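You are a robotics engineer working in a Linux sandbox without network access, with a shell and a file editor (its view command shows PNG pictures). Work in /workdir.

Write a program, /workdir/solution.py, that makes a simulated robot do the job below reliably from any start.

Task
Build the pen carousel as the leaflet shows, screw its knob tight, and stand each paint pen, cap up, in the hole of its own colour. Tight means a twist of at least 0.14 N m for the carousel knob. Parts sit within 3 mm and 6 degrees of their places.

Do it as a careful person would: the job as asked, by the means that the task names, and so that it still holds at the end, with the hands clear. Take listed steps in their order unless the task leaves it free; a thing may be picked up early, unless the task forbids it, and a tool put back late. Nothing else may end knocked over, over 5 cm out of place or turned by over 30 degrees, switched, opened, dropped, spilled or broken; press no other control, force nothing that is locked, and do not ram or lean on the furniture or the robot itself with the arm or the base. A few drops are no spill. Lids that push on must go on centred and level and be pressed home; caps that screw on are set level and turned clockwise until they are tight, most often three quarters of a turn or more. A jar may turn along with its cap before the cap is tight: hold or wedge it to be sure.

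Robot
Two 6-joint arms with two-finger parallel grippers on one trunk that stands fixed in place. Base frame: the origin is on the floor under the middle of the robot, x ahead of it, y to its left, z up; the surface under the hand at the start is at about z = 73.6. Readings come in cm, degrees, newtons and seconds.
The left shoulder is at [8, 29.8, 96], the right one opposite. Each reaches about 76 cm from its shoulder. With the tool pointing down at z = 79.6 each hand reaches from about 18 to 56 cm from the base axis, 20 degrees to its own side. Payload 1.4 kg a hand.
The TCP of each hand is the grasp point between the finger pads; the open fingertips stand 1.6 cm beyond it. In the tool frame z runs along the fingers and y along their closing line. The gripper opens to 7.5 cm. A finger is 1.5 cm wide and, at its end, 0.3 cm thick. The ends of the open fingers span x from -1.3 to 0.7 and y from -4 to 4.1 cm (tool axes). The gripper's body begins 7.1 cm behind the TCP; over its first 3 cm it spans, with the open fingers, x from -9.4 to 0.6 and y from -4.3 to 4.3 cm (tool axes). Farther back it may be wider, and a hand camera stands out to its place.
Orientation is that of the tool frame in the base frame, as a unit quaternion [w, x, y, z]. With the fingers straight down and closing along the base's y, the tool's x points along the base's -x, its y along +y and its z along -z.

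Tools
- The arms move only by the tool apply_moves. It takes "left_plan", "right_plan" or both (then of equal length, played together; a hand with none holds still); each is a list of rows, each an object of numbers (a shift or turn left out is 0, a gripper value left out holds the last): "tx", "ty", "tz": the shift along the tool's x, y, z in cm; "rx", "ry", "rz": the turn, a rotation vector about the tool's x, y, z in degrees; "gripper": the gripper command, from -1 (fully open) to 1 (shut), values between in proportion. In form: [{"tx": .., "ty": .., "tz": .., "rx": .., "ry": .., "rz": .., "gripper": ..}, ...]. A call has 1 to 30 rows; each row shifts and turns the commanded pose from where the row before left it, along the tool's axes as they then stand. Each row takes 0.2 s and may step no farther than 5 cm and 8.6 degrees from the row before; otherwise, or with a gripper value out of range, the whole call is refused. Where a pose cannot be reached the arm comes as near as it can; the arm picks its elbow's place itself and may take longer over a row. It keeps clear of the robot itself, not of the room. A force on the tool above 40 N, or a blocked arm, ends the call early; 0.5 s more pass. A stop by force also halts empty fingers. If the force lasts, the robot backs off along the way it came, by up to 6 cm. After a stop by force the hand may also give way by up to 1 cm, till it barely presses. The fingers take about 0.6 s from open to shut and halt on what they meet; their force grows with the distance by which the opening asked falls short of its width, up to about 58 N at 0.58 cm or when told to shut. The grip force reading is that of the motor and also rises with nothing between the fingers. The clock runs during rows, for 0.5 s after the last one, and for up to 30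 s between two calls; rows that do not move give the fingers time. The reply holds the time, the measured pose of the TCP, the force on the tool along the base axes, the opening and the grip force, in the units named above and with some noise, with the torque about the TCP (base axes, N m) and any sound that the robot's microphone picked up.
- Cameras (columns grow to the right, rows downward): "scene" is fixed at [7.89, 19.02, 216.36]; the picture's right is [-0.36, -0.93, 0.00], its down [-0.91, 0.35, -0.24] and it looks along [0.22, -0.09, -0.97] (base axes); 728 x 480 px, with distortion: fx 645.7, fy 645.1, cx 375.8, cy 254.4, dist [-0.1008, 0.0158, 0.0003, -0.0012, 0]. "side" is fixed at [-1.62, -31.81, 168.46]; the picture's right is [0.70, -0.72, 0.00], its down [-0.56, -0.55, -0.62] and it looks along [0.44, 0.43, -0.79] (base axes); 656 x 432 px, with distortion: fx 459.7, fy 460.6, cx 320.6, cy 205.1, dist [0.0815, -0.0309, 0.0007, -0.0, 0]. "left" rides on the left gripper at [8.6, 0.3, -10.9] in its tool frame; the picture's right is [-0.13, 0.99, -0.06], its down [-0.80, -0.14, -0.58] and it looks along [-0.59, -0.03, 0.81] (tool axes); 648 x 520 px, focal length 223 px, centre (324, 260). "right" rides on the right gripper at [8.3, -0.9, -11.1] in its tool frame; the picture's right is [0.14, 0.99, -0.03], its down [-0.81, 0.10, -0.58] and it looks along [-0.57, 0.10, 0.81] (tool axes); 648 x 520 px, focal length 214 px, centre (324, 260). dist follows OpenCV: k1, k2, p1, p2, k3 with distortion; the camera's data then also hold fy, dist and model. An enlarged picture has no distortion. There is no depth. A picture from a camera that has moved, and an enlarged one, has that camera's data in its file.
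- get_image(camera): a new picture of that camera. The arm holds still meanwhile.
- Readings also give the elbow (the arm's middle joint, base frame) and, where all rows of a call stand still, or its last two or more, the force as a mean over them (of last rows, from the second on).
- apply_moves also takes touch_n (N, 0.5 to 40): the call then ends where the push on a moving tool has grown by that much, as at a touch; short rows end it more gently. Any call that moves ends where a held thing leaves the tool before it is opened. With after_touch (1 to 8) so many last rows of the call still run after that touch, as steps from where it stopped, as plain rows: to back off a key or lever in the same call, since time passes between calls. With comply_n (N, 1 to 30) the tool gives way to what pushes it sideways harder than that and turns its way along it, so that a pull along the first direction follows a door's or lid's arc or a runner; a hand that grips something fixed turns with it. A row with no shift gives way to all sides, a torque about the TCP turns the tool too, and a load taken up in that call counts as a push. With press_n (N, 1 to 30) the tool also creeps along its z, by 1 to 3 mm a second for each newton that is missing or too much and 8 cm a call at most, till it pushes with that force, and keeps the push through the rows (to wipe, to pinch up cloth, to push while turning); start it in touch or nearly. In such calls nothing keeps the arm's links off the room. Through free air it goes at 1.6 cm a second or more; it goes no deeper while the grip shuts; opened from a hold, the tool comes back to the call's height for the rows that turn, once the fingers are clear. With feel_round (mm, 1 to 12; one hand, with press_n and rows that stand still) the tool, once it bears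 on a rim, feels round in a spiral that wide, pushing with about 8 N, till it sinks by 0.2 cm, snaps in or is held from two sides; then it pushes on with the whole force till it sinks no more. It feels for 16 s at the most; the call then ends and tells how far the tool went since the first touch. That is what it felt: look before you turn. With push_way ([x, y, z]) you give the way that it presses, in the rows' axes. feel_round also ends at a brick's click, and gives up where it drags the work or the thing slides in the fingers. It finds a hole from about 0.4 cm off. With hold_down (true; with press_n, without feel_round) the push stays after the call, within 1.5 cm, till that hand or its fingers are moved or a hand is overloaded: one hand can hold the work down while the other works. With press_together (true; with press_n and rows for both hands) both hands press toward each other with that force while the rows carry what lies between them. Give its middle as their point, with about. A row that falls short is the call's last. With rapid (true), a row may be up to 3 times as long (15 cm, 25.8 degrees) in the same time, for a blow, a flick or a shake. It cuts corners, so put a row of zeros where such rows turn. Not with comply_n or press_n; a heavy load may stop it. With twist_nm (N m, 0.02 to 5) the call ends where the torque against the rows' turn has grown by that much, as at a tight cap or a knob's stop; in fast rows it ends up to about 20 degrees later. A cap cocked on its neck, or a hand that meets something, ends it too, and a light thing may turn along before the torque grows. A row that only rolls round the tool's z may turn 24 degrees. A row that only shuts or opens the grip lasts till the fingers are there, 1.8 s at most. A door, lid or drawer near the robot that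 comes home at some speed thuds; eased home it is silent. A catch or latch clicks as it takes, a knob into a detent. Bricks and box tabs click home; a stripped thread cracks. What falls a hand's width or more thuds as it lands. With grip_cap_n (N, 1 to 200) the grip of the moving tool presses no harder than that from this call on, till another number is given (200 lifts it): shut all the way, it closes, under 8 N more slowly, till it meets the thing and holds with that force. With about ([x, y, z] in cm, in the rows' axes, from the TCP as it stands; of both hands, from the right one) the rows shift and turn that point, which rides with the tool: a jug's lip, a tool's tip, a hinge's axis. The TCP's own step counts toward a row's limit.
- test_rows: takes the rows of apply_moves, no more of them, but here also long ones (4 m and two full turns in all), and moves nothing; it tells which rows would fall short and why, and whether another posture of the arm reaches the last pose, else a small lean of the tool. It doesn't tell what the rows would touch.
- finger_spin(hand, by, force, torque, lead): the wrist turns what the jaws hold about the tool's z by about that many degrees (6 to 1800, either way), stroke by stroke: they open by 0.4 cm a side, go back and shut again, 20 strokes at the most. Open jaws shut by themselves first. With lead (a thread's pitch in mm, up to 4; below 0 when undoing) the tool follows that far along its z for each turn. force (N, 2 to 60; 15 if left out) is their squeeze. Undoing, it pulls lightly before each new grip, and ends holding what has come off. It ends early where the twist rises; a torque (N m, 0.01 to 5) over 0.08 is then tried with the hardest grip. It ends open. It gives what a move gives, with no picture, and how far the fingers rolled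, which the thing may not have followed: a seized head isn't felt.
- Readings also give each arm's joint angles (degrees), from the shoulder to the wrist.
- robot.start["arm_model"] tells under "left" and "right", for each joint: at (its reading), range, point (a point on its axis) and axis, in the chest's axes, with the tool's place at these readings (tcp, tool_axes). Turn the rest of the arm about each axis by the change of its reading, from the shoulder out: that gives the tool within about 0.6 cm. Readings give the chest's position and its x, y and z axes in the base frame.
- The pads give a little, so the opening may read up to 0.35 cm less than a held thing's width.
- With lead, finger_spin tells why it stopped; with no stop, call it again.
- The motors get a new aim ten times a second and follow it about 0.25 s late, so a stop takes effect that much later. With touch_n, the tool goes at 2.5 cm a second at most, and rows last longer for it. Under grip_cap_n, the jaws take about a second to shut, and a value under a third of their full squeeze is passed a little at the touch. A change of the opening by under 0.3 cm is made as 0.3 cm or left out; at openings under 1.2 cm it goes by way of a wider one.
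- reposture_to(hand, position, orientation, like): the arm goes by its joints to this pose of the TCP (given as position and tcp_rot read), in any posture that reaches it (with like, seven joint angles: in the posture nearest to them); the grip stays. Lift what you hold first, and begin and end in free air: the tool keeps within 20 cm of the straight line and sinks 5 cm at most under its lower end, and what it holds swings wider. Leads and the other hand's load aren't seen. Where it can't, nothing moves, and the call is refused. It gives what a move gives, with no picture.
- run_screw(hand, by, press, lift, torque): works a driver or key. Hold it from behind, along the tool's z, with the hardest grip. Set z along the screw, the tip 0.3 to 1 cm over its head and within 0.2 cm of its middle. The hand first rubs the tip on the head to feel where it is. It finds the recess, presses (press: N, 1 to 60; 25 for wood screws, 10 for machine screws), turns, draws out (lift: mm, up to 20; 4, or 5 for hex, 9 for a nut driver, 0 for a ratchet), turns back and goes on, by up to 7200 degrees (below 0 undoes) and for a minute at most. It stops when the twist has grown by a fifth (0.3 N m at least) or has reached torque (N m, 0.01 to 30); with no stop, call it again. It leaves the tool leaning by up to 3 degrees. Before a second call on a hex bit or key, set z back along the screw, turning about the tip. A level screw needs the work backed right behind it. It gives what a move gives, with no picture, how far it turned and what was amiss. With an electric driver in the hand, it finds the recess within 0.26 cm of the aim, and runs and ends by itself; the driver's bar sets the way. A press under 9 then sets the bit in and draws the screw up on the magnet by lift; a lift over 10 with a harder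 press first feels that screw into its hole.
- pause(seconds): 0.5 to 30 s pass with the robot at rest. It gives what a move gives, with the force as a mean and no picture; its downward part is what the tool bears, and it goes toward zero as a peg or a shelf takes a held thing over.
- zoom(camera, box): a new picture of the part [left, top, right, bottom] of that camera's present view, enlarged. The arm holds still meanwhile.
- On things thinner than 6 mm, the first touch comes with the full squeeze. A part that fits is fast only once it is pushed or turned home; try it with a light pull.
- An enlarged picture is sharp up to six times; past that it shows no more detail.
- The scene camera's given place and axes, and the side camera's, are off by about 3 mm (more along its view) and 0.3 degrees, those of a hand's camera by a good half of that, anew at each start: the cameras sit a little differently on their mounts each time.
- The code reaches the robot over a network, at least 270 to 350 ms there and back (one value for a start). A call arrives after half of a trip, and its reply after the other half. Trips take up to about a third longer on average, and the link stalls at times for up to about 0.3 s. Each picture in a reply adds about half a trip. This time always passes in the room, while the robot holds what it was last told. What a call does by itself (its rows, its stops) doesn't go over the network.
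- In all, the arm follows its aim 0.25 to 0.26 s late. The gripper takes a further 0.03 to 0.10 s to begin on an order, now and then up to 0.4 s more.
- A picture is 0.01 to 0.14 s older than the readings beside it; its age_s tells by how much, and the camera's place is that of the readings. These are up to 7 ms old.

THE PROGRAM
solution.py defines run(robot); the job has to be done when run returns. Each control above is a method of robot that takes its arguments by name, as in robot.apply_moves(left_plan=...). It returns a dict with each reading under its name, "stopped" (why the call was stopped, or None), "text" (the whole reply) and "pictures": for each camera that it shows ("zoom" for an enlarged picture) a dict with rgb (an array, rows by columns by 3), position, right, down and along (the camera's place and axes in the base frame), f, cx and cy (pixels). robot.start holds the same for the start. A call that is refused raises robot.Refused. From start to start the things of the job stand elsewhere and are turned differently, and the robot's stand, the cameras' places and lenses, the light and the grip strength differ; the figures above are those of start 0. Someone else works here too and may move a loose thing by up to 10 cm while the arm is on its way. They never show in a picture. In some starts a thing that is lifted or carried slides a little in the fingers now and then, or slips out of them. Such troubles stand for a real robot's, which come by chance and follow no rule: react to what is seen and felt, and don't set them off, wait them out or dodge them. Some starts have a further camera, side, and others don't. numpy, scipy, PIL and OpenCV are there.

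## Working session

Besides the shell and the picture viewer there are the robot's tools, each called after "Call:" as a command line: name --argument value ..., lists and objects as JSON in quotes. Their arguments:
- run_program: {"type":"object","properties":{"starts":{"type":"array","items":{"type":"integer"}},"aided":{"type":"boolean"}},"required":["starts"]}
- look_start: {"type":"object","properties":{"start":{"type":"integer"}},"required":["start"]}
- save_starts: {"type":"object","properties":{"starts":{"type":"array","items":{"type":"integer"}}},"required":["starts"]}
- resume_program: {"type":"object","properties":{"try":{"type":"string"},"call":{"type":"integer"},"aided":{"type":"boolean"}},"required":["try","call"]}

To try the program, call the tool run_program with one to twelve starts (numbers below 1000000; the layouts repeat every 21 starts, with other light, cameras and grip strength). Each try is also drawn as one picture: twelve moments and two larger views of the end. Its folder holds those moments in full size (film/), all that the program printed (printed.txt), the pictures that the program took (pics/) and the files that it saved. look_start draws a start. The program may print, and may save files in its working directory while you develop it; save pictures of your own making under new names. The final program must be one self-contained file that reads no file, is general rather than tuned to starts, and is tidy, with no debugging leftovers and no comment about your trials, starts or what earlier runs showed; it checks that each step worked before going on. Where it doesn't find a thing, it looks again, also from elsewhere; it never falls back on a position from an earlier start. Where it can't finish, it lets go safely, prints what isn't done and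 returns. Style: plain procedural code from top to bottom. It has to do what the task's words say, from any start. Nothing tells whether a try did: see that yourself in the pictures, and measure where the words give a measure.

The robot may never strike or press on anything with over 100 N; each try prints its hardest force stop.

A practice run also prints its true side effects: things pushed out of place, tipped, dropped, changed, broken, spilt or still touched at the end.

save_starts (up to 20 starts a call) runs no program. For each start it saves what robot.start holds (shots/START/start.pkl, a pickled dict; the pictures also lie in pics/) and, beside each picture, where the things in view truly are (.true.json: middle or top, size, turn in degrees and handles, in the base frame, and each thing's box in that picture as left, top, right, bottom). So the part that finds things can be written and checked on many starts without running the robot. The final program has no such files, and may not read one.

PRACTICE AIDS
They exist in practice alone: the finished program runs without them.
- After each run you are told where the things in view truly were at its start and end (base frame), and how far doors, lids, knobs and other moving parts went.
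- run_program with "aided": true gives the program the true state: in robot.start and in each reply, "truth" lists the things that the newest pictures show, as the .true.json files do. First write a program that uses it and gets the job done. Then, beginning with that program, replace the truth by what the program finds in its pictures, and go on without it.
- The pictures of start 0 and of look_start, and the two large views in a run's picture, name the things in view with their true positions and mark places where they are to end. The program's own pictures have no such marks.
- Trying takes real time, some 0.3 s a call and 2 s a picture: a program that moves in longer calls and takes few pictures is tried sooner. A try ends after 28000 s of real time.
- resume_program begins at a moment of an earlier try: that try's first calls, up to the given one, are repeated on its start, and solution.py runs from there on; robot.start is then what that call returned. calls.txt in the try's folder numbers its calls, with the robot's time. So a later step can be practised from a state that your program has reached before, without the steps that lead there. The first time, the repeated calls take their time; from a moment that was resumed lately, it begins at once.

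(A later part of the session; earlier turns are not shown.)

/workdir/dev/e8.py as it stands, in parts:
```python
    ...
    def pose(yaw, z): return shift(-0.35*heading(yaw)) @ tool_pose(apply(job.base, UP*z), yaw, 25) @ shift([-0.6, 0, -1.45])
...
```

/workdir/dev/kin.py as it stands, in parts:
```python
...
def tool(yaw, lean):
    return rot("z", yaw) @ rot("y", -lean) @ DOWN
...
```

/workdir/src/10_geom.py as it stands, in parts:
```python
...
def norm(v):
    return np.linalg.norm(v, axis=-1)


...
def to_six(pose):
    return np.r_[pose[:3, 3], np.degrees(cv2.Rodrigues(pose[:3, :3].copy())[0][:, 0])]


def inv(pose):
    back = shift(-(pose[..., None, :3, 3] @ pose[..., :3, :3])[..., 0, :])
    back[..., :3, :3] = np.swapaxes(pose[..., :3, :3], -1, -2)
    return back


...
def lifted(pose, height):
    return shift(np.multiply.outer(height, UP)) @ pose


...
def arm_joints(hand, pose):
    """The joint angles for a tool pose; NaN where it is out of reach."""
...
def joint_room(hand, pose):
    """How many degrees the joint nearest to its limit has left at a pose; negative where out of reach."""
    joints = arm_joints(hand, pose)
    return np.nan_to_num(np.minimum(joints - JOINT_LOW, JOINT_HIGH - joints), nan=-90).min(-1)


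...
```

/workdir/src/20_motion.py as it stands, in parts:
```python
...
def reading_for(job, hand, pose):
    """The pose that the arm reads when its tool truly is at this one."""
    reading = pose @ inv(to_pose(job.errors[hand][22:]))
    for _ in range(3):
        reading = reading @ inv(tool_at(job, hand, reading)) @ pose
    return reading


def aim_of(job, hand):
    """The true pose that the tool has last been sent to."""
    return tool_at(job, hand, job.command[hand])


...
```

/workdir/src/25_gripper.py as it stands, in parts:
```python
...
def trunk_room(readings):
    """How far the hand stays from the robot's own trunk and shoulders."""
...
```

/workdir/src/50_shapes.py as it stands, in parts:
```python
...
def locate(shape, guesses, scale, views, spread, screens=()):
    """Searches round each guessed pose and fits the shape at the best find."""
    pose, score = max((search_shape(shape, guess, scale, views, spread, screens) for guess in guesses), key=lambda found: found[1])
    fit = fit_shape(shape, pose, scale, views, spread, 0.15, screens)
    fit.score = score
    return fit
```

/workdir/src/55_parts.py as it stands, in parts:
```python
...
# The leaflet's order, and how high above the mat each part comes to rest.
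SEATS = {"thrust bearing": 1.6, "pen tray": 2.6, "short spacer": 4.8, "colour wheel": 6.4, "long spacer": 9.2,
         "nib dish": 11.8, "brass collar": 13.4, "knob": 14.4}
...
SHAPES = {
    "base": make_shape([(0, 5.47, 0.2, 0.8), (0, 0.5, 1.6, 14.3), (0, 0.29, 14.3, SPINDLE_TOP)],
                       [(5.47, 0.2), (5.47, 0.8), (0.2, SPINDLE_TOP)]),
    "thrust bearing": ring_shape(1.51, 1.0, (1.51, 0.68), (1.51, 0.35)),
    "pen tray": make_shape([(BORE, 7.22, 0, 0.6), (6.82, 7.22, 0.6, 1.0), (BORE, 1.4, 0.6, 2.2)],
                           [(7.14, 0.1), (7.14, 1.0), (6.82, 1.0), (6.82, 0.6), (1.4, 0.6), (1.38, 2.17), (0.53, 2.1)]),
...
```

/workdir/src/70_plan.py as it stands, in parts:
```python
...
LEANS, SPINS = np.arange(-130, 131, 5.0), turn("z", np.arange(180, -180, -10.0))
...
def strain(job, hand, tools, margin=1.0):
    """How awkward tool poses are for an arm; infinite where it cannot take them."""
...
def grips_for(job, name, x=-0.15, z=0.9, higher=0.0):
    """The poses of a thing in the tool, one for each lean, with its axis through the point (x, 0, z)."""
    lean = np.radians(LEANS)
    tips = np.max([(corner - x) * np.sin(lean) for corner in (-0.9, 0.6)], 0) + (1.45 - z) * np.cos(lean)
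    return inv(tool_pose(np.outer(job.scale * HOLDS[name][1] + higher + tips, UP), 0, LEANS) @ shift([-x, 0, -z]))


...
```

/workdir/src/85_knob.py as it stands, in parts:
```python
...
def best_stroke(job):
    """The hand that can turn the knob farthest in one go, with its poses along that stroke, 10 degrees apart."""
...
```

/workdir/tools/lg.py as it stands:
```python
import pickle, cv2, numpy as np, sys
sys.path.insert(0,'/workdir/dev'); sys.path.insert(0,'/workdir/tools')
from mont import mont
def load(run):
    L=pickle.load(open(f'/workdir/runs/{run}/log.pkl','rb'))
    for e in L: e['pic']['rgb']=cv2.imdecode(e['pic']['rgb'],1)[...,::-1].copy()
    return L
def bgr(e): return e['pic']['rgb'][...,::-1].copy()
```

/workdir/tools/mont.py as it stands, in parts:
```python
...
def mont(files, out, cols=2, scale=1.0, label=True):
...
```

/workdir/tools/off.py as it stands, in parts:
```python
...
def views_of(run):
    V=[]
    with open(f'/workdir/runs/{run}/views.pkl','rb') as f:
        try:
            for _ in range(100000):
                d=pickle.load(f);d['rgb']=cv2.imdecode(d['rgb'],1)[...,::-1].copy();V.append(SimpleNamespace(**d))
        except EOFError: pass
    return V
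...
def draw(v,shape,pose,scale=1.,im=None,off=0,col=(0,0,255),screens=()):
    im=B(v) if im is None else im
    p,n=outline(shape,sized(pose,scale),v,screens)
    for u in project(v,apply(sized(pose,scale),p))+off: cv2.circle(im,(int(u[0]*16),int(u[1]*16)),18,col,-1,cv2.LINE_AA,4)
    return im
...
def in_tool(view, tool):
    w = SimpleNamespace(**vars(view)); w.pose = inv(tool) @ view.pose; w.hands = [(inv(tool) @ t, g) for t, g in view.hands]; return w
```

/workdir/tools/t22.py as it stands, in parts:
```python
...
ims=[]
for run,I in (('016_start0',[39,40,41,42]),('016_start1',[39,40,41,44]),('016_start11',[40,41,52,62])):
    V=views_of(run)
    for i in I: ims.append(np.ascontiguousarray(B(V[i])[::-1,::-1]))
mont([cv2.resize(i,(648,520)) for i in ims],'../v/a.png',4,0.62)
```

View /workdir/v/a.png

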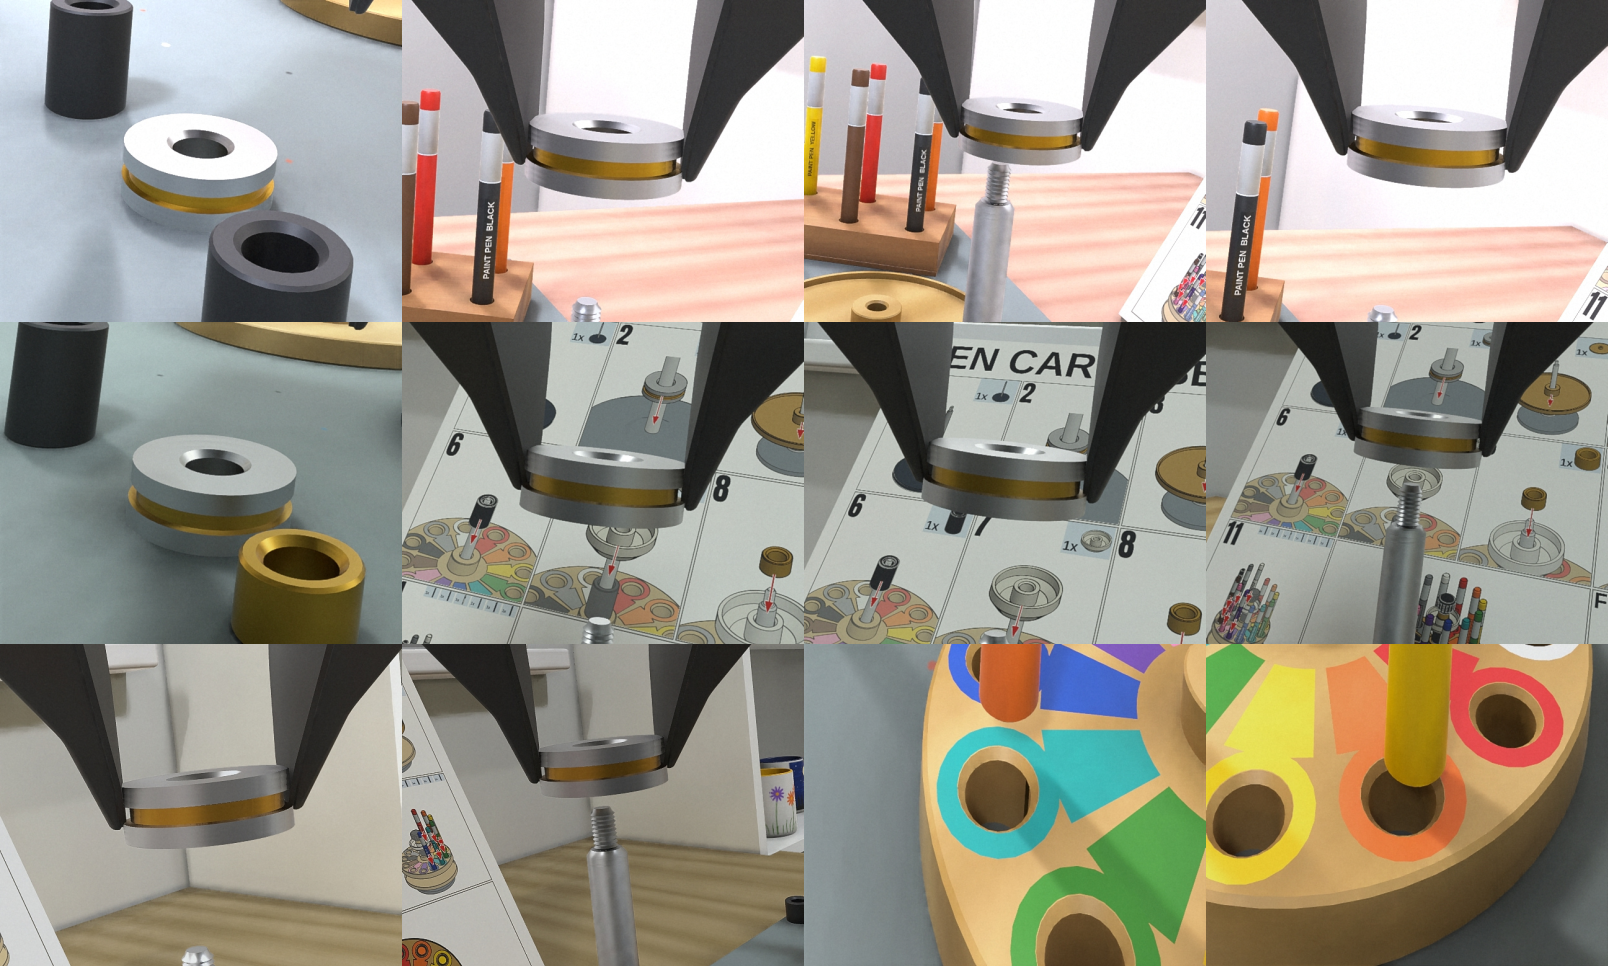

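```bash
cd /workdir && cat src/30_pictures.py && cd tools && export OPENBLAS_NUM_THREADS=1 && cat > t23.py <<'E'
from off import *
ims=[];name='thrust bearing'
for run,I,lean,sc in (('016_start0',[40,41,42],45,.999),('016_start1',[40,41,44],50,.999),('016_start11',[40,41],50,1.038)):
    V=views_of(run);job=SimpleNamespace(scale=sc)
    g=grips_for(job,name)[list(LEANS).index(lean)]
    for i in I:
        v=V[i];tool=min([t for t,o in v.hands],key=lambda t:norm((t-v.pose)[:3,3]));w=in_tool(v,tool)
        for k in range(3):
            f=locate(SHAPES[name],[g],sc,[w],[.2,.1,.2,1.5,4,1.5,0])
            print(run,i,f.found,round(f.score,2),(f.pose-g)[:3,3],to_six(f.pose@inv(g))[3:],'axis',np.degrees((tool@f.pose)[:2,2]),v.truth[name]['tilt'],f.doubt[:6])
        ims.append(np.ascontiguousarray(draw(w,SHAPES[name],f.pose,sc)[::-1,::-1])[130:370,160:490])
mont([cv2.resize(i,None,fx=1.6,fy=1.6) for i in ims],'../v/a.png',3,1)
E
python3 t23.py
```

```text
# ---------------------------------------------------------------- pictures

def camera_pose(picture):
    pose = shift(picture["position"])
    u, _, v = np.linalg.svd(np.stack([picture[k] for k in ("right", "down", "along")], 1))
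    pose[:3, :3] = u @ v
    return pose


def camera_now(job, camera):
    return tool_now(job, camera) @ job.true_mount[camera] if camera in SIDE else job.true_mount[camera]


def take_view(job, camera, box=None):
    """A picture with all that is needed to measure in it."""
    if box is None:
        picture = job.robot.get_image(camera=camera)["pictures"][camera]
    else:
        picture = job.robot.zoom(camera=camera, box=[int(round(b)) for b in box])["pictures"]["zoom"]
    view = SimpleNamespace(camera=camera, rgb=np.ascontiguousarray(picture["rgb"]), f=picture["f"],
                           centre=np.array([picture["cx"], picture["cy"]]) - 0.5)
    if camera in SIDE:
        view.joints = job.joints[camera] = arm_joints(camera, camera_pose(picture) @ inv(job.mount[camera]))
        view.play = job.play[camera]
    view.pose = camera_now(job, camera)
    view.hands = [(tool_now(job, hand), gap(job, hand)) for hand in SIDE]
    return view


def full_pixels(job, camera, points):
    """Where points lie in a camera's whole, distorted picture."""
    lens, local = job.lenses[camera], apply(inv(camera_now(job, camera)), points)
    flat = local[..., :2] / np.maximum(local[..., 2:], 0.1)
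    square = norm(flat)[..., None] ** 2
    k1, k2 = lens.get("dist", (0, 0))[:2]
    return lens["f"] * flat * (1 + k1 * square + k2 * square ** 2) + [lens["cx"], lens["cy"]]


def look_at(job, camera, point, radius):
    """An enlarged view of the ball round a point."""
    size = np.array(job.lenses[camera]["rgb"].shape[1::-1], float)
    axes = camera_now(job, camera)[:3, :3].T
    pixels = np.clip(full_pixels(job, camera, point + radius * np.r_[axes, -axes]), 0, size)
    span = size * np.clip((np.ptp(pixels, axis=0) / size).max(), 1 / 6, 1)
    corner = np.clip((pixels.min(0) + pixels.max(0) - span) / 2, 0, size - span)
    return take_view(job, camera, np.r_[corner, corner + span])


def project(view, points):
    """Pixel indices of points in a view."""
    local = (np.asarray(points, float) - view.pose[:3, 3]) @ view.pose[:3, :3]
    return view.f * local[..., :2] / np.maximum(local[..., 2:], 0.1) + view.centre


def rays(view, pixels):
    flat = (np.asarray(pixels, float) - view.centre) / view.f
    return unit(flat @ view.pose[:3, :2].T + view.pose[:3, 2])


def at_height(view, points, z):
    """Where the camera's rays through points meet the height z."""
    eye = view.pose[:3, 3]
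    way = np.asarray(points, float) - eye
    return eye + way * ((z - eye[2]) / way[..., 2])[..., None]


def sample(image, pixels):
    pixels = np.asarray(pixels, np.float32)
    grid = pixels.reshape(len(pixels), -1, 2)
    return cv2.remap(image, grid, None, cv2.INTER_LINEAR).reshape(pixels.shape[:-1] + image.shape[2:])


def in_picture(view, pixels, margin=2):
    height, width = view.rgb.shape[:2]
    return ((pixels > margin) & (pixels < np.array([width, height]) - 1 - margin)).all(-1)


def altered(view, **changes):
    return SimpleNamespace(**{**vars(view), **changes})


def pixels_per_cm(view, point):
    return view.f / max((point - view.pose[:3, 3]) @ view.pose[:3, 2], 3)


def nearest_views(views, point, radius, count):
    """Cut-outs round a point from the views that show it largest."""
    cuts = []
    for view in sorted(views, key=lambda v: norm(v.pose[:3, 3] - point) / v.f):
        middle, half = project(view, point), (1.3 * radius + 1.5) * pixels_per_cm(view, point)
        if len(cuts) < count and in_picture(view, middle, half / 3) and not behind_hands(view.hands, view.pose[:3, 3], point[None])[0]:
            low, high = np.maximum(middle - half, 0).astype(int), (middle + half).astype(int)
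            cuts.append(altered(view, rgb=view.rgb[low[1]:high[1], low[0]:high[0]].copy(), centre=view.centre - low))
    return cuts


def grey(rgb):
    return cv2.cvtColor(rgb, cv2.COLOR_RGB2GRAY)


PLAN_CORNER, PLAN_STEP, PLAN_SIZE = np.array([12.0, -62.0]), 0.1, (700, 1440)


def plan_view(view, image, z):
    """An image of the view, redrawn as a plan of the table at height z: x along its columns, y along its rows."""
    grid = np.c_[PLAN_STEP * np.eye(3)[:, :2], np.r_[PLAN_CORNER, z] - view.pose[:3, 3]]
    lens = np.array([[view.f, 0, view.centre[0]], [0, view.f, view.centre[1]], [0, 0, 1]])
    warp = lens @ view.pose[:3, :3].T @ grid
    plan = cv2.warpPerspective(image, warp, PLAN_SIZE, flags=cv2.INTER_LINEAR | cv2.WARP_INVERSE_MAP)
    plan[warp[2, 0] * np.arange(PLAN_SIZE[0]) + warp[2, 2] < -warp[2, 1] * np.arange(PLAN_SIZE[1])[:, None]] = 0
    return plan


def from_plan(pixels, z):
    xy = PLAN_CORNER + PLAN_STEP * np.asarray(pixels, float)
    return np.concatenate([xy, np.full(xy.shape[:-1] + (1,), z)], -1)


def to_plan(points):
    return (np.asarray(points)[..., :2] - PLAN_CORNER) / PLAN_STEP
016_start0 40 [0.39] 0.55 [0.19 0.17 0.01] [-1.29  7.8  -1.02] axis [5.02 5.75] 1 [0.06 0.04 0.09 1.23 0.36 0.94]
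016_start0 40 [0.41] 0.54 [ 0.12 -0.09  0.32] [ 1.74 11.53 -1.2 ] axis [5.75 9.93] 1 [0.08 0.07 0.12 1.26 0.34 0.94]
016_start0 40 [0.38] 0.58 [ 0.05 -0.08  0.24] [1.36 7.64 1.22] axis [4.88 5.66] 1 [0.08 0.04 0.12 1.23 0.37 0.95]
016_start0 41 [0.42] 0.59 [ 0.12 -0.04  0.31] [-1.04 11.65 -2.22] axis [4.14 8.65] 2 [0.08 0.05 0.12 1.26 0.32 0.92]
016_start0 41 [0.36] 0.58 [ 0.04 -0.09  0.26] [ 0.13  7.63 -0.13] axis [2.26 5.04] 2 [0.08 0.05 0.12 1.23 0.39 0.95]
016_start0 41 [0.37] 0.59 [ 0.01 -0.08  0.3 ] [ 0.39  7.56 -0.22] axis [2.03 5.14] 2 [0.08 0.04 0.12 1.23 0.39 0.95]
016_start0 42 [0.45] 0.63 [0.06 0.2  0.29] [-1.76 11.18 -1.78] axis [3.07 7.76] 4 [0.08 0.06 0.11 1.26 0.32 0.92]
016_start0 42 [0.45] 0.61 [ 0.09 -0.15  0.24] [ 0.39 11.3   0.09] axis [3.22 7.8 ] 4 [0.08 0.05 0.12 1.26 0.32 0.91]
016_start0 42 [0.33] 0.61 [-0.09  0.07  0.45] [ 0.52  8.97 -0.82] axis [1.02 6.72] 4 [0.09 0.06 0.13 1.24 0.48 0.95]
016_start1 40 [0.51] 0.69 [0.14 0.04 0.15] [-0.48  6.64 -0.73] axis [5.92 4.27] 1 [0.07 0.04 0.1  1.27 0.31 0.87]
016_start1 40 [0.5] 0.68 [0.09 0.06 0.24] [-0.57  6.46 -0.46] axis [5.92 3.94] 1 [0.07 0.04 0.1  1.26 0.32 0.88]
016_start1 40 [0.51] 0.71 [0.1  0.04 0.21] [-0.68  6.64 -1.05] axis [5.84 4.38] 1 [0.07 0.04 0.1  1.26 0.31 0.87]
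016_start1 41 [0.52] 0.67 [ 0.06 -0.01  0.3 ] [0.75 6.32 0.5 ] axis [ 0.87 -0.4 ] 5 [0.07 0.06 0.11 1.27 0.32 0.89]
016_start1 41 [0.51] 0.67 [0.04 0.01 0.31] [-0.8   6.42 -0.63] axis [ 0.97 -0.36] 5 [0.07 0.06 0.1  1.27 0.32 0.88]
016_start1 41 [0.54] 0.66 [0.16 0.02 0.13] [0.59 6.57 0.1 ] axis [ 0.96 -0.07] 5 [0.07 0.04 0.1  1.27 0.31 0.87]
016_start1 44 [0.59] 0.72 [0.02 0.04 0.24] [1.74 5.85 1.02] axis [2.17 0.94] 1 [0.06 0.04 0.09 1.26 0.31 0.87]
016_start1 44 [0.59] 0.71 [0.04 0.06 0.21] [-0.46  6.08 -0.38] axis [2.46 0.88] 1 [0.06 0.04 0.09 1.26 0.31 0.87]
016_start1 44 [0.58] 0.72 [0.11 0.03 0.09] [0.4  6.31 0.11] axis [2.6  1.11] 1 [0.06 0.04 0.09 1.26 0.3  0.86]
016_start11 40 [0.51] 0.52 [-0.03 -0.06  0.29] [-0.51  2.79 -0.65] axis [ 2.61 -1.65] 1 [0.06 0.04 0.09 1.22 0.33 0.94]
016_start11 40 [0.53] 0.54 [-0.05 -0.06  0.32] [-2.05  2.81 -2.07] axis [ 2.69 -1.54] 1 [0.06 0.04 0.09 1.22 0.32 0.93]
016_start11 40 [0.53] 0.53 [-0.05 -0.08  0.33] [2.28 2.73 1.44] axis [ 2.62 -1.54] 1 [0.06 0.04 0.09 1.22 0.32 0.93]
016_start11 41 [0.49] 0.55 [-0.02 -0.06  0.29] [-1.6   2.9  -1.52] axis [ 0.89 -0.23] 1 [0.06 0.04 0.09 1.23 0.33 0.92]
016_start11 41 [0.51] 0.56 [-0.06 -0.07  0.34] [2.31 2.75 1.45] axis [ 0.85 -0.06] 1 [0.06 0.04 0.09 1.22 0.33 0.93]
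016_start11 41 [0.51] 0.57 [-0.07 -0.07  0.36] [2.39 2.76 1.54] axis [ 0.85 -0.08] 1 [0.06 0.04 0.09 1.22 0.32 0.93]
```

View /workdir/v/a.png

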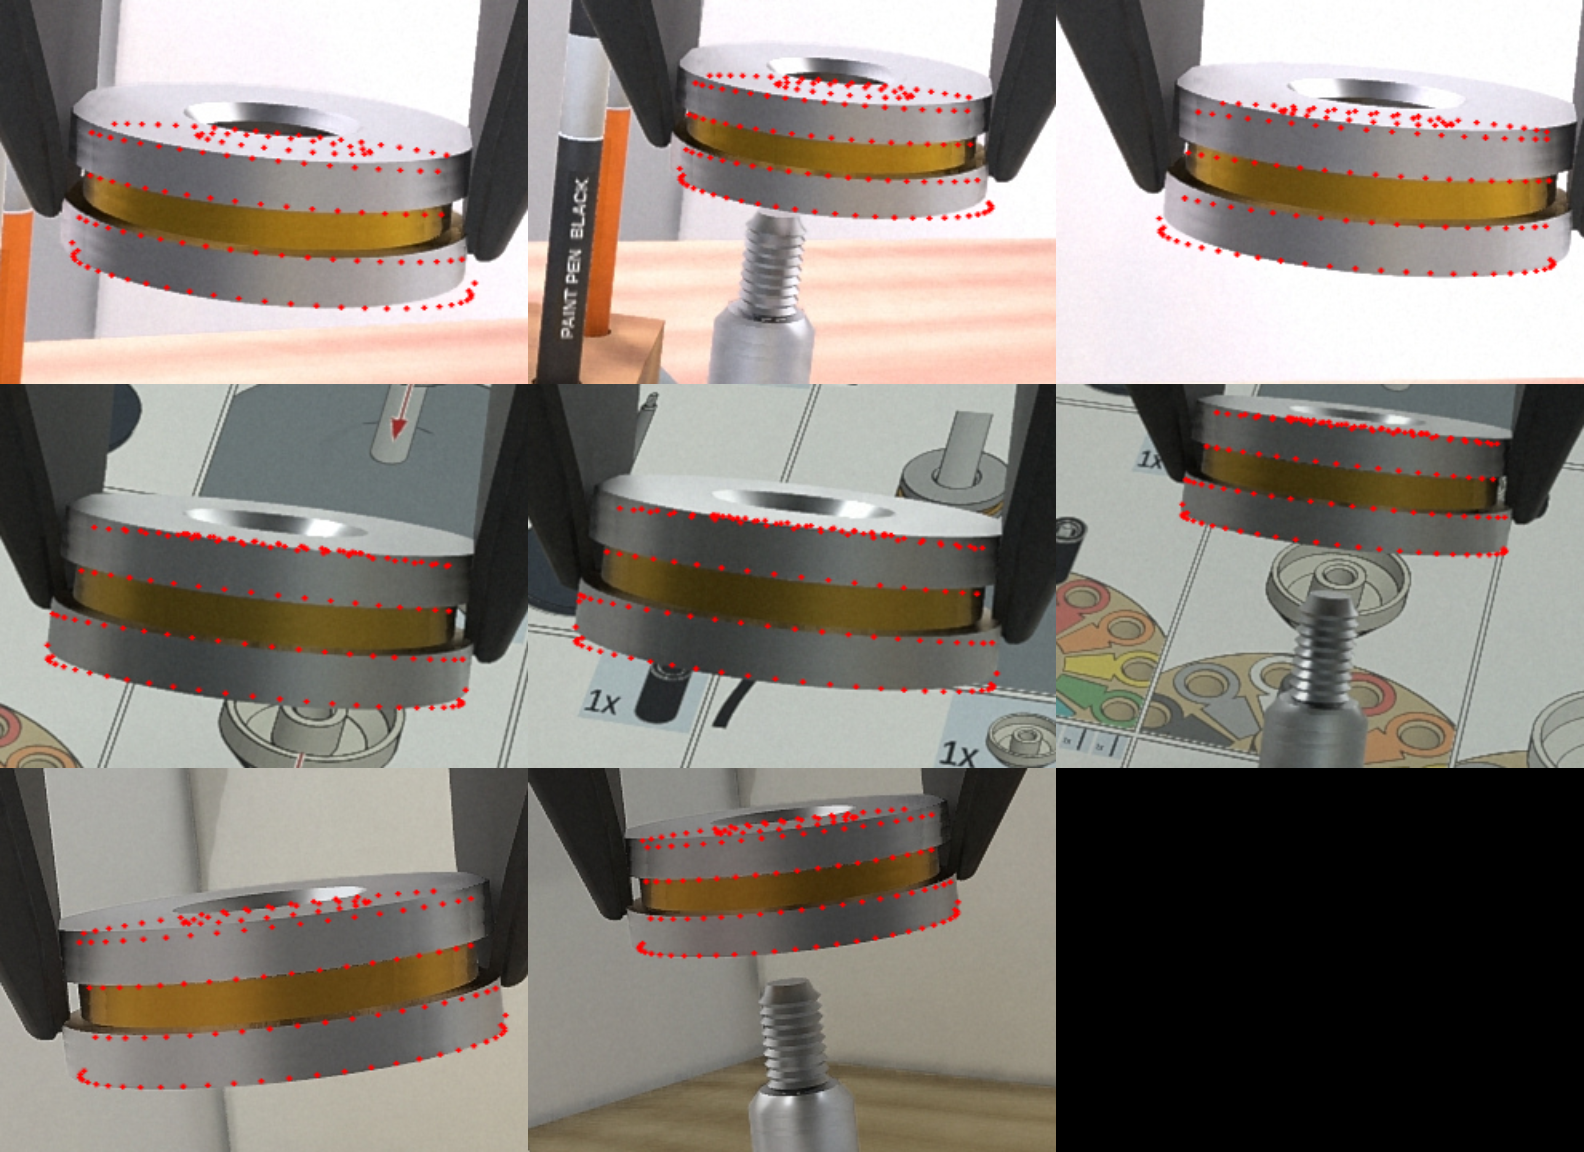

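```bash
cd /workdir/tools && export OPENBLAS_NUM_THREADS=1 && cat >> off.py <<'E'
def job_at(run,call=None,name=None):
    with open(f'/workdir/runs/{run}/cps.pkl','rb') as f:
        for _ in range(1000):
            d,c,n=pickle.load(f)
            if c==call or n==name: return SimpleNamespace(**d,lenses=pickle.load(open(f'/workdir/runs/{run}/lenses.pkl','rb')),reply={'left_finger_gap':4,'right_finger_gap':4})
E
cat > t24.py <<'E'
from off import *
job=job_at('016_start11',406);h='right'
a=aim_of(job,h);c=lifted(a,np.linspace(0,5,6));r=reading_for(job,h,c)
print(arm_joints(h,r),joint_room(h,r),trunk_room(r),strain(job,h,c,.3))
h,s=best_stroke(job);print(h,len(s),arm_joints(h,reading_for(job,h,s)))
E
python3 t24.py; cat ../src/60_find.py
```

```text
[[ 39.37  57.89 -57.47  -6.2  -34.48 -76.98]
 [ 39.37  60.16 -64.22  -1.72 -34.48 -76.97]
 [   nan    nan    nan    nan    nan    nan]
 [   nan    nan    nan    nan    nan    nan]
 [   nan    nan    nan    nan    nan    nan]
 [   nan    nan    nan    nan    nan    nan]] [  2.2   -2.28 -90.   -90.   -90.   -90.  ] [22.96 23.46   nan   nan   nan   nan] [3.63  inf  inf  inf  inf  inf]
right 12 [[ 26.78  44.87 -34.   -29.48  28.74  49.42]
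 [ 27.61  40.53 -25.99 -38.1   24.36  38.32]
 [ 28.63  37.44 -20.33 -44.54  19.15  27.84]
 [ 29.81  35.35 -16.51 -49.02  13.29  17.89]
 [ 31.1   34.12 -14.28 -51.68   7.01   8.33]
 [ 32.46  33.69 -13.52 -52.61   0.51  -1.03]
 [ 33.81  34.05 -14.19 -51.82  -5.99 -10.36]
 [ 35.11  35.21 -16.32 -49.32 -12.3  -19.87]
 [ 36.3   37.22 -20.01 -45.01 -18.2  -29.73]
 [ 37.33  40.21 -25.5  -38.78 -23.49 -40.08]
 [ 38.17  44.41 -33.28 -30.42 -27.97 -51.03]
 [ 38.8   50.45 -44.58 -19.4  -31.44 -62.56]]


# ---------------------------------------------------------------- finding things

def middle_of(job, name, pose):
    return apply(pose, UP * job.scale * SHAPES[name].height / 2)


def size_of(job, name):
    return job.scale * np.hypot(SHAPES[name].radius, SHAPES[name].height / 2)


def upright(pose):
    return bool(pose[2, 2] > 0.7)


def reversed_pose(job, name, pose):
    return pose @ shift(job.scale * SHAPES[name].height * UP) @ turn("x", 180)


def hole_depth(job):
    """How deep a pen goes into the wheel, on the mat or on the spindle."""
    return job.scale * (HOLES[0, 2] + (SEATS["colour wheel"] - PEN_SEAT) * (job.poses["colour wheel"][2, 3] > job.mat_z + 3))


def off_mat(job, points):
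    """How far points lie outside the mat's outline; negative within it."""
    local = apply(inv(job.base), points)[..., :2]
    return (np.concatenate([local, -local], -1) - job.mat_edges).max(-1)


def mat_grid(job, step, margin):
    return apply(job.base, grid(*(np.arange(-job.mat_edges[k + 2] - margin, job.mat_edges[k] + margin, step) for k in (0, 1))))


def from_above(views):
    return [view for view in views if view.camera == "scene"]


def balance(job, views):
    """Notes the mat's colour in each view, as the grey that other colours are judged against."""
    for view in views:
        pixels = project(view, mat_grid(job, 2, -1))
        pixels = pixels[in_picture(view, pixels)]
        view.ground = np.median(sample(view.rgb, pixels) if len(pixels) > 40 else view.rgb[::8, ::8].reshape(-1, 3), 0) + 1


def tints(view, points):
    """The colours at points of a balanced view (see TINTS); NaN outside the picture."""
    pixels = project(view, points)
    found = np.log(sample(view.rgb, pixels) / view.ground + 0.1) @ [[1 / 3, 1, -0.5], [1 / 3, 0, 1], [1 / 3, -1, -0.5]]
    return np.where(in_picture(view, pixels)[..., None], found, np.nan)


def off_colour(name, views, points):
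    """How far, from 0 to 1, the colours at points are from a part's own."""
    misses = norm((np.array([tints(view, points) for view in views]) - TINTS[name]) * [0.8, 1, 1])
    return np.clip(np.nan_to_num(misses, nan=0.6) - 0.3, 0, 1).mean()


def peaks(score, count, apart):
    """The highest values of an image and their pixels."""
    score, found = score.copy(), []
    for _ in range(count):
        _, value, _, pixel = cv2.minMaxLoc(score)
        found.append((value, np.array(pixel)))
        cv2.circle(score, pixel, int(apart), -9, -1)
    return found


def round_spots(view, radii, z, count):
    """The best circles of each radius that a view shows at height z, as (score, radius, middle)."""
    zoom = min(1, 2.5 / min(radii))
    near = np.zeros(PLAN_SIZE[::-1], np.uint8)
    cv2.circle(near, to_plan(view.pose[:3, 3]).astype(int).tolist(), int(1.5 * (view.pose[2, 3] - z) / PLAN_STEP), 1, -1)
    plan = plan_view(view, view.rgb, z)
    x, y, w, h = cv2.boundingRect(near * plan[..., 1])
    if min(w, h) < 40:
        return []
    field, spots = edge_field(SimpleNamespace(rgb=plan[y:y + h, x:x + w]), zoom), []
    for radius in radii:
        size = radius * zoom / PLAN_STEP
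        down, across = np.mgrid[-int(size) - 3:int(size) + 4, -int(size) - 3:int(size) + 4]
        ring = np.exp(-2 * (np.hypot(across, down) - size) ** 2 + 2j * np.arctan2(down, across))
        votes = (cv2.filter2D(field[..., 0], -1, ring.real) + cv2.filter2D(field[..., 1], -1, ring.imag)) / np.float32(np.abs(ring).sum())
        spots += [(score, radius, from_plan((pixel + 0.5) / zoom - 0.5 + [x, y], z)) for score, pixel in peaks(votes, count, size)]
    return spots


def find_base(job, views):
    """Finds the carousel's base roughly, as the best dark disc of its size."""
    spots = []
    for view in views:
        for score, radius, middle in round_spots(view, SHAPES["base"].radius * np.arange(0.88, 1.13, 0.03), job.mat_z + 0.8, 2):
            rings = middle + radius * np.multiply.outer([0.7, 1.2], heading(np.arange(0, 360, 10)))
            inside, outside = np.median(sample(view.rgb[..., 0], project(view, rings)), 1)
            spots.append((score * (inside < 0.9 * outside), radius, middle))
    score, radius, middle = max(spots, key=lambda spot: spot[0], default=(0, 0, 0))
    if score > 0.55:
        job.scale, job.base = radius / SHAPES["base"].radius, shift(middle - 0.8 * UP)
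    return score > 0.55


def mat_edge(job, views, angle, about_at, half_length):
    """Where the grey mat gives way to the wooden table along a heading from the base, and how sharply."""
    distances = about_at + np.arange(-4, 4, 0.1)
    points = apply(job.base @ turn("z", angle), grid(distances, half_length * np.linspace(-1, 1, 60)))
    total, count = 0, 1e-3
    for view in views:
        pixels = project(view, points)
        warmth, seen = np.log(sample(view.rgb, pixels) + 10.0) @ [1, 0, -1], in_picture(view, pixels)
        total += ((warmth[:, 4:] - warmth[:, :-4]) * (seen[:, 4:] & seen[:, :-4])).sum(0)
        count += (seen[:, 4:] & seen[:, :-4]).sum(0)
    return (total / count).max(), distances[2 + (total / count).argmax()]


def find_mat(job, views):
    """Turns the base's frame square with the mat, and measures how far the mat reaches behind, left, ahead and right."""
    job.base = job.base @ turn("z", max(np.arange(-45, 45, 0.3), key=lambda angle: mat_edge(job, views, angle + 180, 19.5, 35)))
    sides = ((0, 13.5, 35), (90, 40.5, 15), (180, 19.5, 35), (270, 40.5, 15))
    job.mat_edges = np.array([mat_edge(job, views, *side)[1] for side in sides])


def measure_base(job, views):
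    """Measures the base's pose and, on it, the size of all the parts."""
    near = nearest_views(views, apply(job.base, 6 * UP), 9, 8)
    fits = [locate(SHAPES["base"], [job.base], job.scale * share, near, [0.6, 0.6, 0.8, 0.3, 0.3, 0, 0.02])
            for share in np.arange(0.92, 1.04, 0.016)]
    fit = max(fits, key=lambda fit: fit.found.mean())
    fit = fit_shape(SHAPES["base"], fit.pose, fit.scale, near, [0.3, 0.3, 0.3, 1, 1, 0, 0.02])
    job.base, job.scale, job.mat_z = fit.pose, fit.scale, fit.pose[2, 3]
    return fit.found.mean() > 0.45


def resting_poses(job, name, view, spot, tipped):
    """The ways that a part seen at a spot may rest there, on the mat or beside it."""
    radius, height = job.scale * SHAPES[name].radius, job.scale * SHAPES[name].height
    beyond = off_mat(job, spot)
    floor = apply(job.base, apply(inv(job.base), spot) * [1, 1, 0])[2]
    floors = [floor] * bool(beyond < 0.7) + [floor - MAT_THICKNESS] * bool(beyond > 0)
    rests = [(z, 0, way) for z in floors for way in ((0, 10, 20) if name == "colour wheel" else (0,))]
    if tipped:
        two_sided = name in ("knob", "nib dish")
        rests = [(z, 90, way) for z in floors for way in range(0, 360 if two_sided else 180, 30)]
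        rests += [(z, 180, 0) for z in floors if two_sided]
        rests += [(floor - MAT_THICKNESS, 25, way) for way in range(0, 360, 45) if abs(beyond) < radius]
    poses = []
    for z, tilt, way in rests:
        rise = height / 2 * abs(np.cos(np.radians(tilt))) + radius * np.sin(np.radians(tilt))
        middle = at_height(view, spot, z + 1.4 * rise) - 0.4 * rise * UP
        poses.append(shift(middle) @ turn("z", way) @ turn("y", tilt) @ shift(-height / 2 * UP))
    return poses


def likely_spots(job, name, views):
    """Round spots of a part's size and colour that no known thing accounts for, each with the view that shows it."""
    radius, spots = job.scale * SHAPES[name].radius, []
    for view in views:
        for score, _, middle in round_spots(view, [radius], job.mat_z + 1.2, 12):
            rim = middle + (radius - 0.25) * heading(np.arange(0, 360, 10))
            if off_mat(job, middle) < 14:
                spots.append((score - 0.6 * off_colour(name, [view], rim), middle, view))
    taken = [(middle_of(job, other, pose), size_of(job, other)) for other, pose in job.poses.items() if other in SEATS]
    taken += [(job.base[:3, 3], 3)] + [(apply(rack, hole), 2) for rack in job.racks for hole in job.scale * RACK_HOLES]
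    chosen = []
    for score, middle, view in sorted(spots, key=lambda spot: -spot[0]):
        if score > 0.2 and len(chosen) < 5 and all(norm((middle - place)[:2]) > room for place, room in taken):
            chosen.append((middle, view))
            taken.append((middle, 1.2 * radius))
    return chosen


def weigh_poses(job, name, guesses, views, spread):
    """Fits a part round the most promising guesses; gives (merit, name, pose) for each."""
    shape, weighed = SHAPES[name], []
    skin = PEN_PAINT if name in PENS else shape.points - 0.2 * unit(shape.points - shape.height / 2 * UP)
    searched = sorted((search_shape(shape, guess, job.scale, views, spread) for guess in guesses), key=lambda found: -found[1])
    for pose, score in searched[:3]:
        fit = fit_shape(shape, pose, job.scale, views, spread, 0.15)
        merit = (score + 2 * fit.found.mean()) / 3 - 0.6 * off_colour(name, views, apply(sized(fit.pose, job.scale), skin))
        weighed.append((merit, name, fit.pose))
    return weighed


def find_parts(job, names, views):
    """Looks for parts from above, tells them apart by shape and colour in all views, and notes their poses."""
    finds = []
    for tipped in (False, True):
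        for name in names:
            if name in job.poses or tipped and size_of(job, name) > 5:
                continue
            spread = [0.45, 0.45, 0.2, 5, 5, 8, 0] if tipped else [0.4, 0.4, 0.1, 0.3, 0.3, 3 * (name == "colour wheel"), 0]
            for spot, view in likely_spots(job, name, from_above(views))[:3 if tipped else 5]:
                near = nearest_views(views, spot, size_of(job, name), 6)
                finds += weigh_poses(job, name, resting_poses(job, name, view, spot, tipped), near, spread) if near else []
        for merit, name, pose in sorted(finds, key=lambda find: -find[0]):
            free = all(norm(middle_of(job, name, pose) - middle_of(job, *other)) > 1.6 for other in job.poses.items())
            if name not in job.poses and free and merit > (0.25 if tipped else 0.6):
                job.poses[name] = pose


def upright_pen_votes(job, views, feet):
    """How well the views show both flanks of a standing pen above each of the points."""
    total, count = np.zeros(feet.shape[:2], np.float32), np.full(feet.shape[:2], 2, np.float32)
    for view in views:
        field, way = edge_field(view, 1), feet - view.pose[:3, 3]
        flank, flanks = 0.6 * job.scale * unit(np.cross(way, UP)), []
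        for side in (flank, -flank):
            low, high = (project(view, feet + side + z * job.scale * UP) for z in (6, 13.3))
            ax, ay = np.moveaxis(unit(high - low), -1, 0)
            edges = np.mean([sample(field, pixels) for pixels in np.linspace(np.float32(low), np.float32(high), 6)], 0)
            flanks.append(edges[..., 0] * (ay ** 2 - ax ** 2) - edges[..., 1] * 2 * ax * ay)
        weight = in_picture(view, low) * in_picture(view, high) * np.clip(norm(high - low) / 30 - 0.5, 0, 1.5)
        total += weight * np.minimum(*flanks)
        count += weight
    return total / count


def find_pens(job, views):
    """Finds the two racks by their rows of pens, and tells the pens apart by their colours."""
    feet = mat_grid(job, 0.2, 3)
    votes = upright_pen_votes(job, views, feet)
    votes = cv2.GaussianBlur(votes, (0, 0), 0.7) - cv2.GaussianBlur(votes, (0, 0), 6)
    racks = []
    for angle in np.arange(0, 180, 1.5):
        steps = apply(turn("z", angle), job.scale * RACK_HOLES / 0.2)
        each = np.array([cv2.warpAffine(votes, np.c_[np.eye(2), step[:2]], votes.shape[::-1]) for step in steps])
        racks += [(value, feet[y, x], angle) for value, (x, y) in peaks(each.mean(0) + 0.5 * each.min(0), 2, 80)]
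    racks.sort(key=lambda rack: -rack[0])
    racks = [racks[0], next(rack for rack in racks if norm(rack[1] - racks[0][1]) > 15)]
    if racks[1][0] < 0.18:
        return
    job.racks = [shift(middle - job.base[:3, 3]) @ job.base @ turn("z", angle) for _, middle, angle in racks]
    poses = np.vstack([rack @ shift(job.scale * RACK_HOLES) for rack in job.racks])
    painted = poses[:, None, :3, 3] + job.scale * PEN_PAINT[-4:]
    seen = np.nanmedian([tints(view, painted) for view in views], (0, 2))
    misses = norm((PEN_TINTS - PEN_TINTS.mean(0))[:, None] - (seen - seen.mean(0))) ** 2
    job.poses.update(zip(PENS, poses[linear_sum_assignment(misses)[1]]))


def lying_pens(job, view):
    """The best pairs of parallel edges on the mat in a view, as (score, the pose of a pen lying between them)."""
    z, half = job.mat_z + 0.6, 6 * job.scale
    plan = plan_view(view, view.rgb, z)
    x, y, w, h = cv2.boundingRect(plan[..., 1].copy())
    if min(w, h) < 40:
        return []
    field, found = edge_field(SimpleNamespace(rgb=plan[y:y + h, x:x + w]), 0.5), []
    cells = 2 * PLAN_STEP * grid(np.arange(-34, 35), np.arange(-34, 35))
    for angle in np.arange(0, 180, 3):
        edges = field @ np.float32(-heading(2 * angle)[:2])
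        along, across = cells @ heading(angle), cells @ heading(angle + 90)
        lines = [np.exp(-((across - side * job.scale) / 0.17) ** 2) * (abs(along) < half) for side in (0.6, -0.6)]
        score, pixel = peaks(np.minimum(*(cv2.filter2D(edges, -1, line / line.sum()) for line in lines)), 1, 0)[0]
        middle = from_plan(2 * pixel + 0.5 + [x, y], z)
        found.append((score, shift(middle) @ turn("z", angle) @ turn("y", 90) @ shift(-middle_of(job, PENS[0], np.eye(4)))))
    return found


def find_pen(job, name, views):
    """Looks for one pen in the vacant holes and lying about, and notes its pose."""
    holes = [rack @ shift(hole) for rack in job.racks for hole in job.scale * RACK_HOLES]
    holes += [job.poses["colour wheel"] @ shift(hole - hole_depth(job) * UP) for hole in job.scale * HOLES]
    lying = sorted((found for view in from_above(views) for found in lying_pens(job, view)), key=lambda found: -found[0])
    taken, finds = [middle_of(job, pen, job.poses[pen]) for pen in PENS if pen in job.poses], []
    for pose in holes + [pose for score, pose in lying if score > 0.25]:
        middle = middle_of(job, name, pose)
        if len(taken) < 32 and off_mat(job, middle) < 12 and all(norm(middle - other) > 2 for other in taken):
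            taken.append(middle)
            guesses, spread = [pose], [0.15, 0.15, 0.5, 2, 2, 0, 0]
            if not upright(pose):
                guesses, spread = [pose, reversed_pose(job, name, pose)], [0.5, 0.5, 0.4, 3, 3, 3, 0]
            near = nearest_views(views, middle, size_of(job, name), 6)
            finds += weigh_poses(job, name, guesses, near, spread) if near else []
    merit, _, pose = max(finds, key=lambda find: find[0], default=(0, name, None))
    if merit > 0.3:
        job.poses[name] = pose
```

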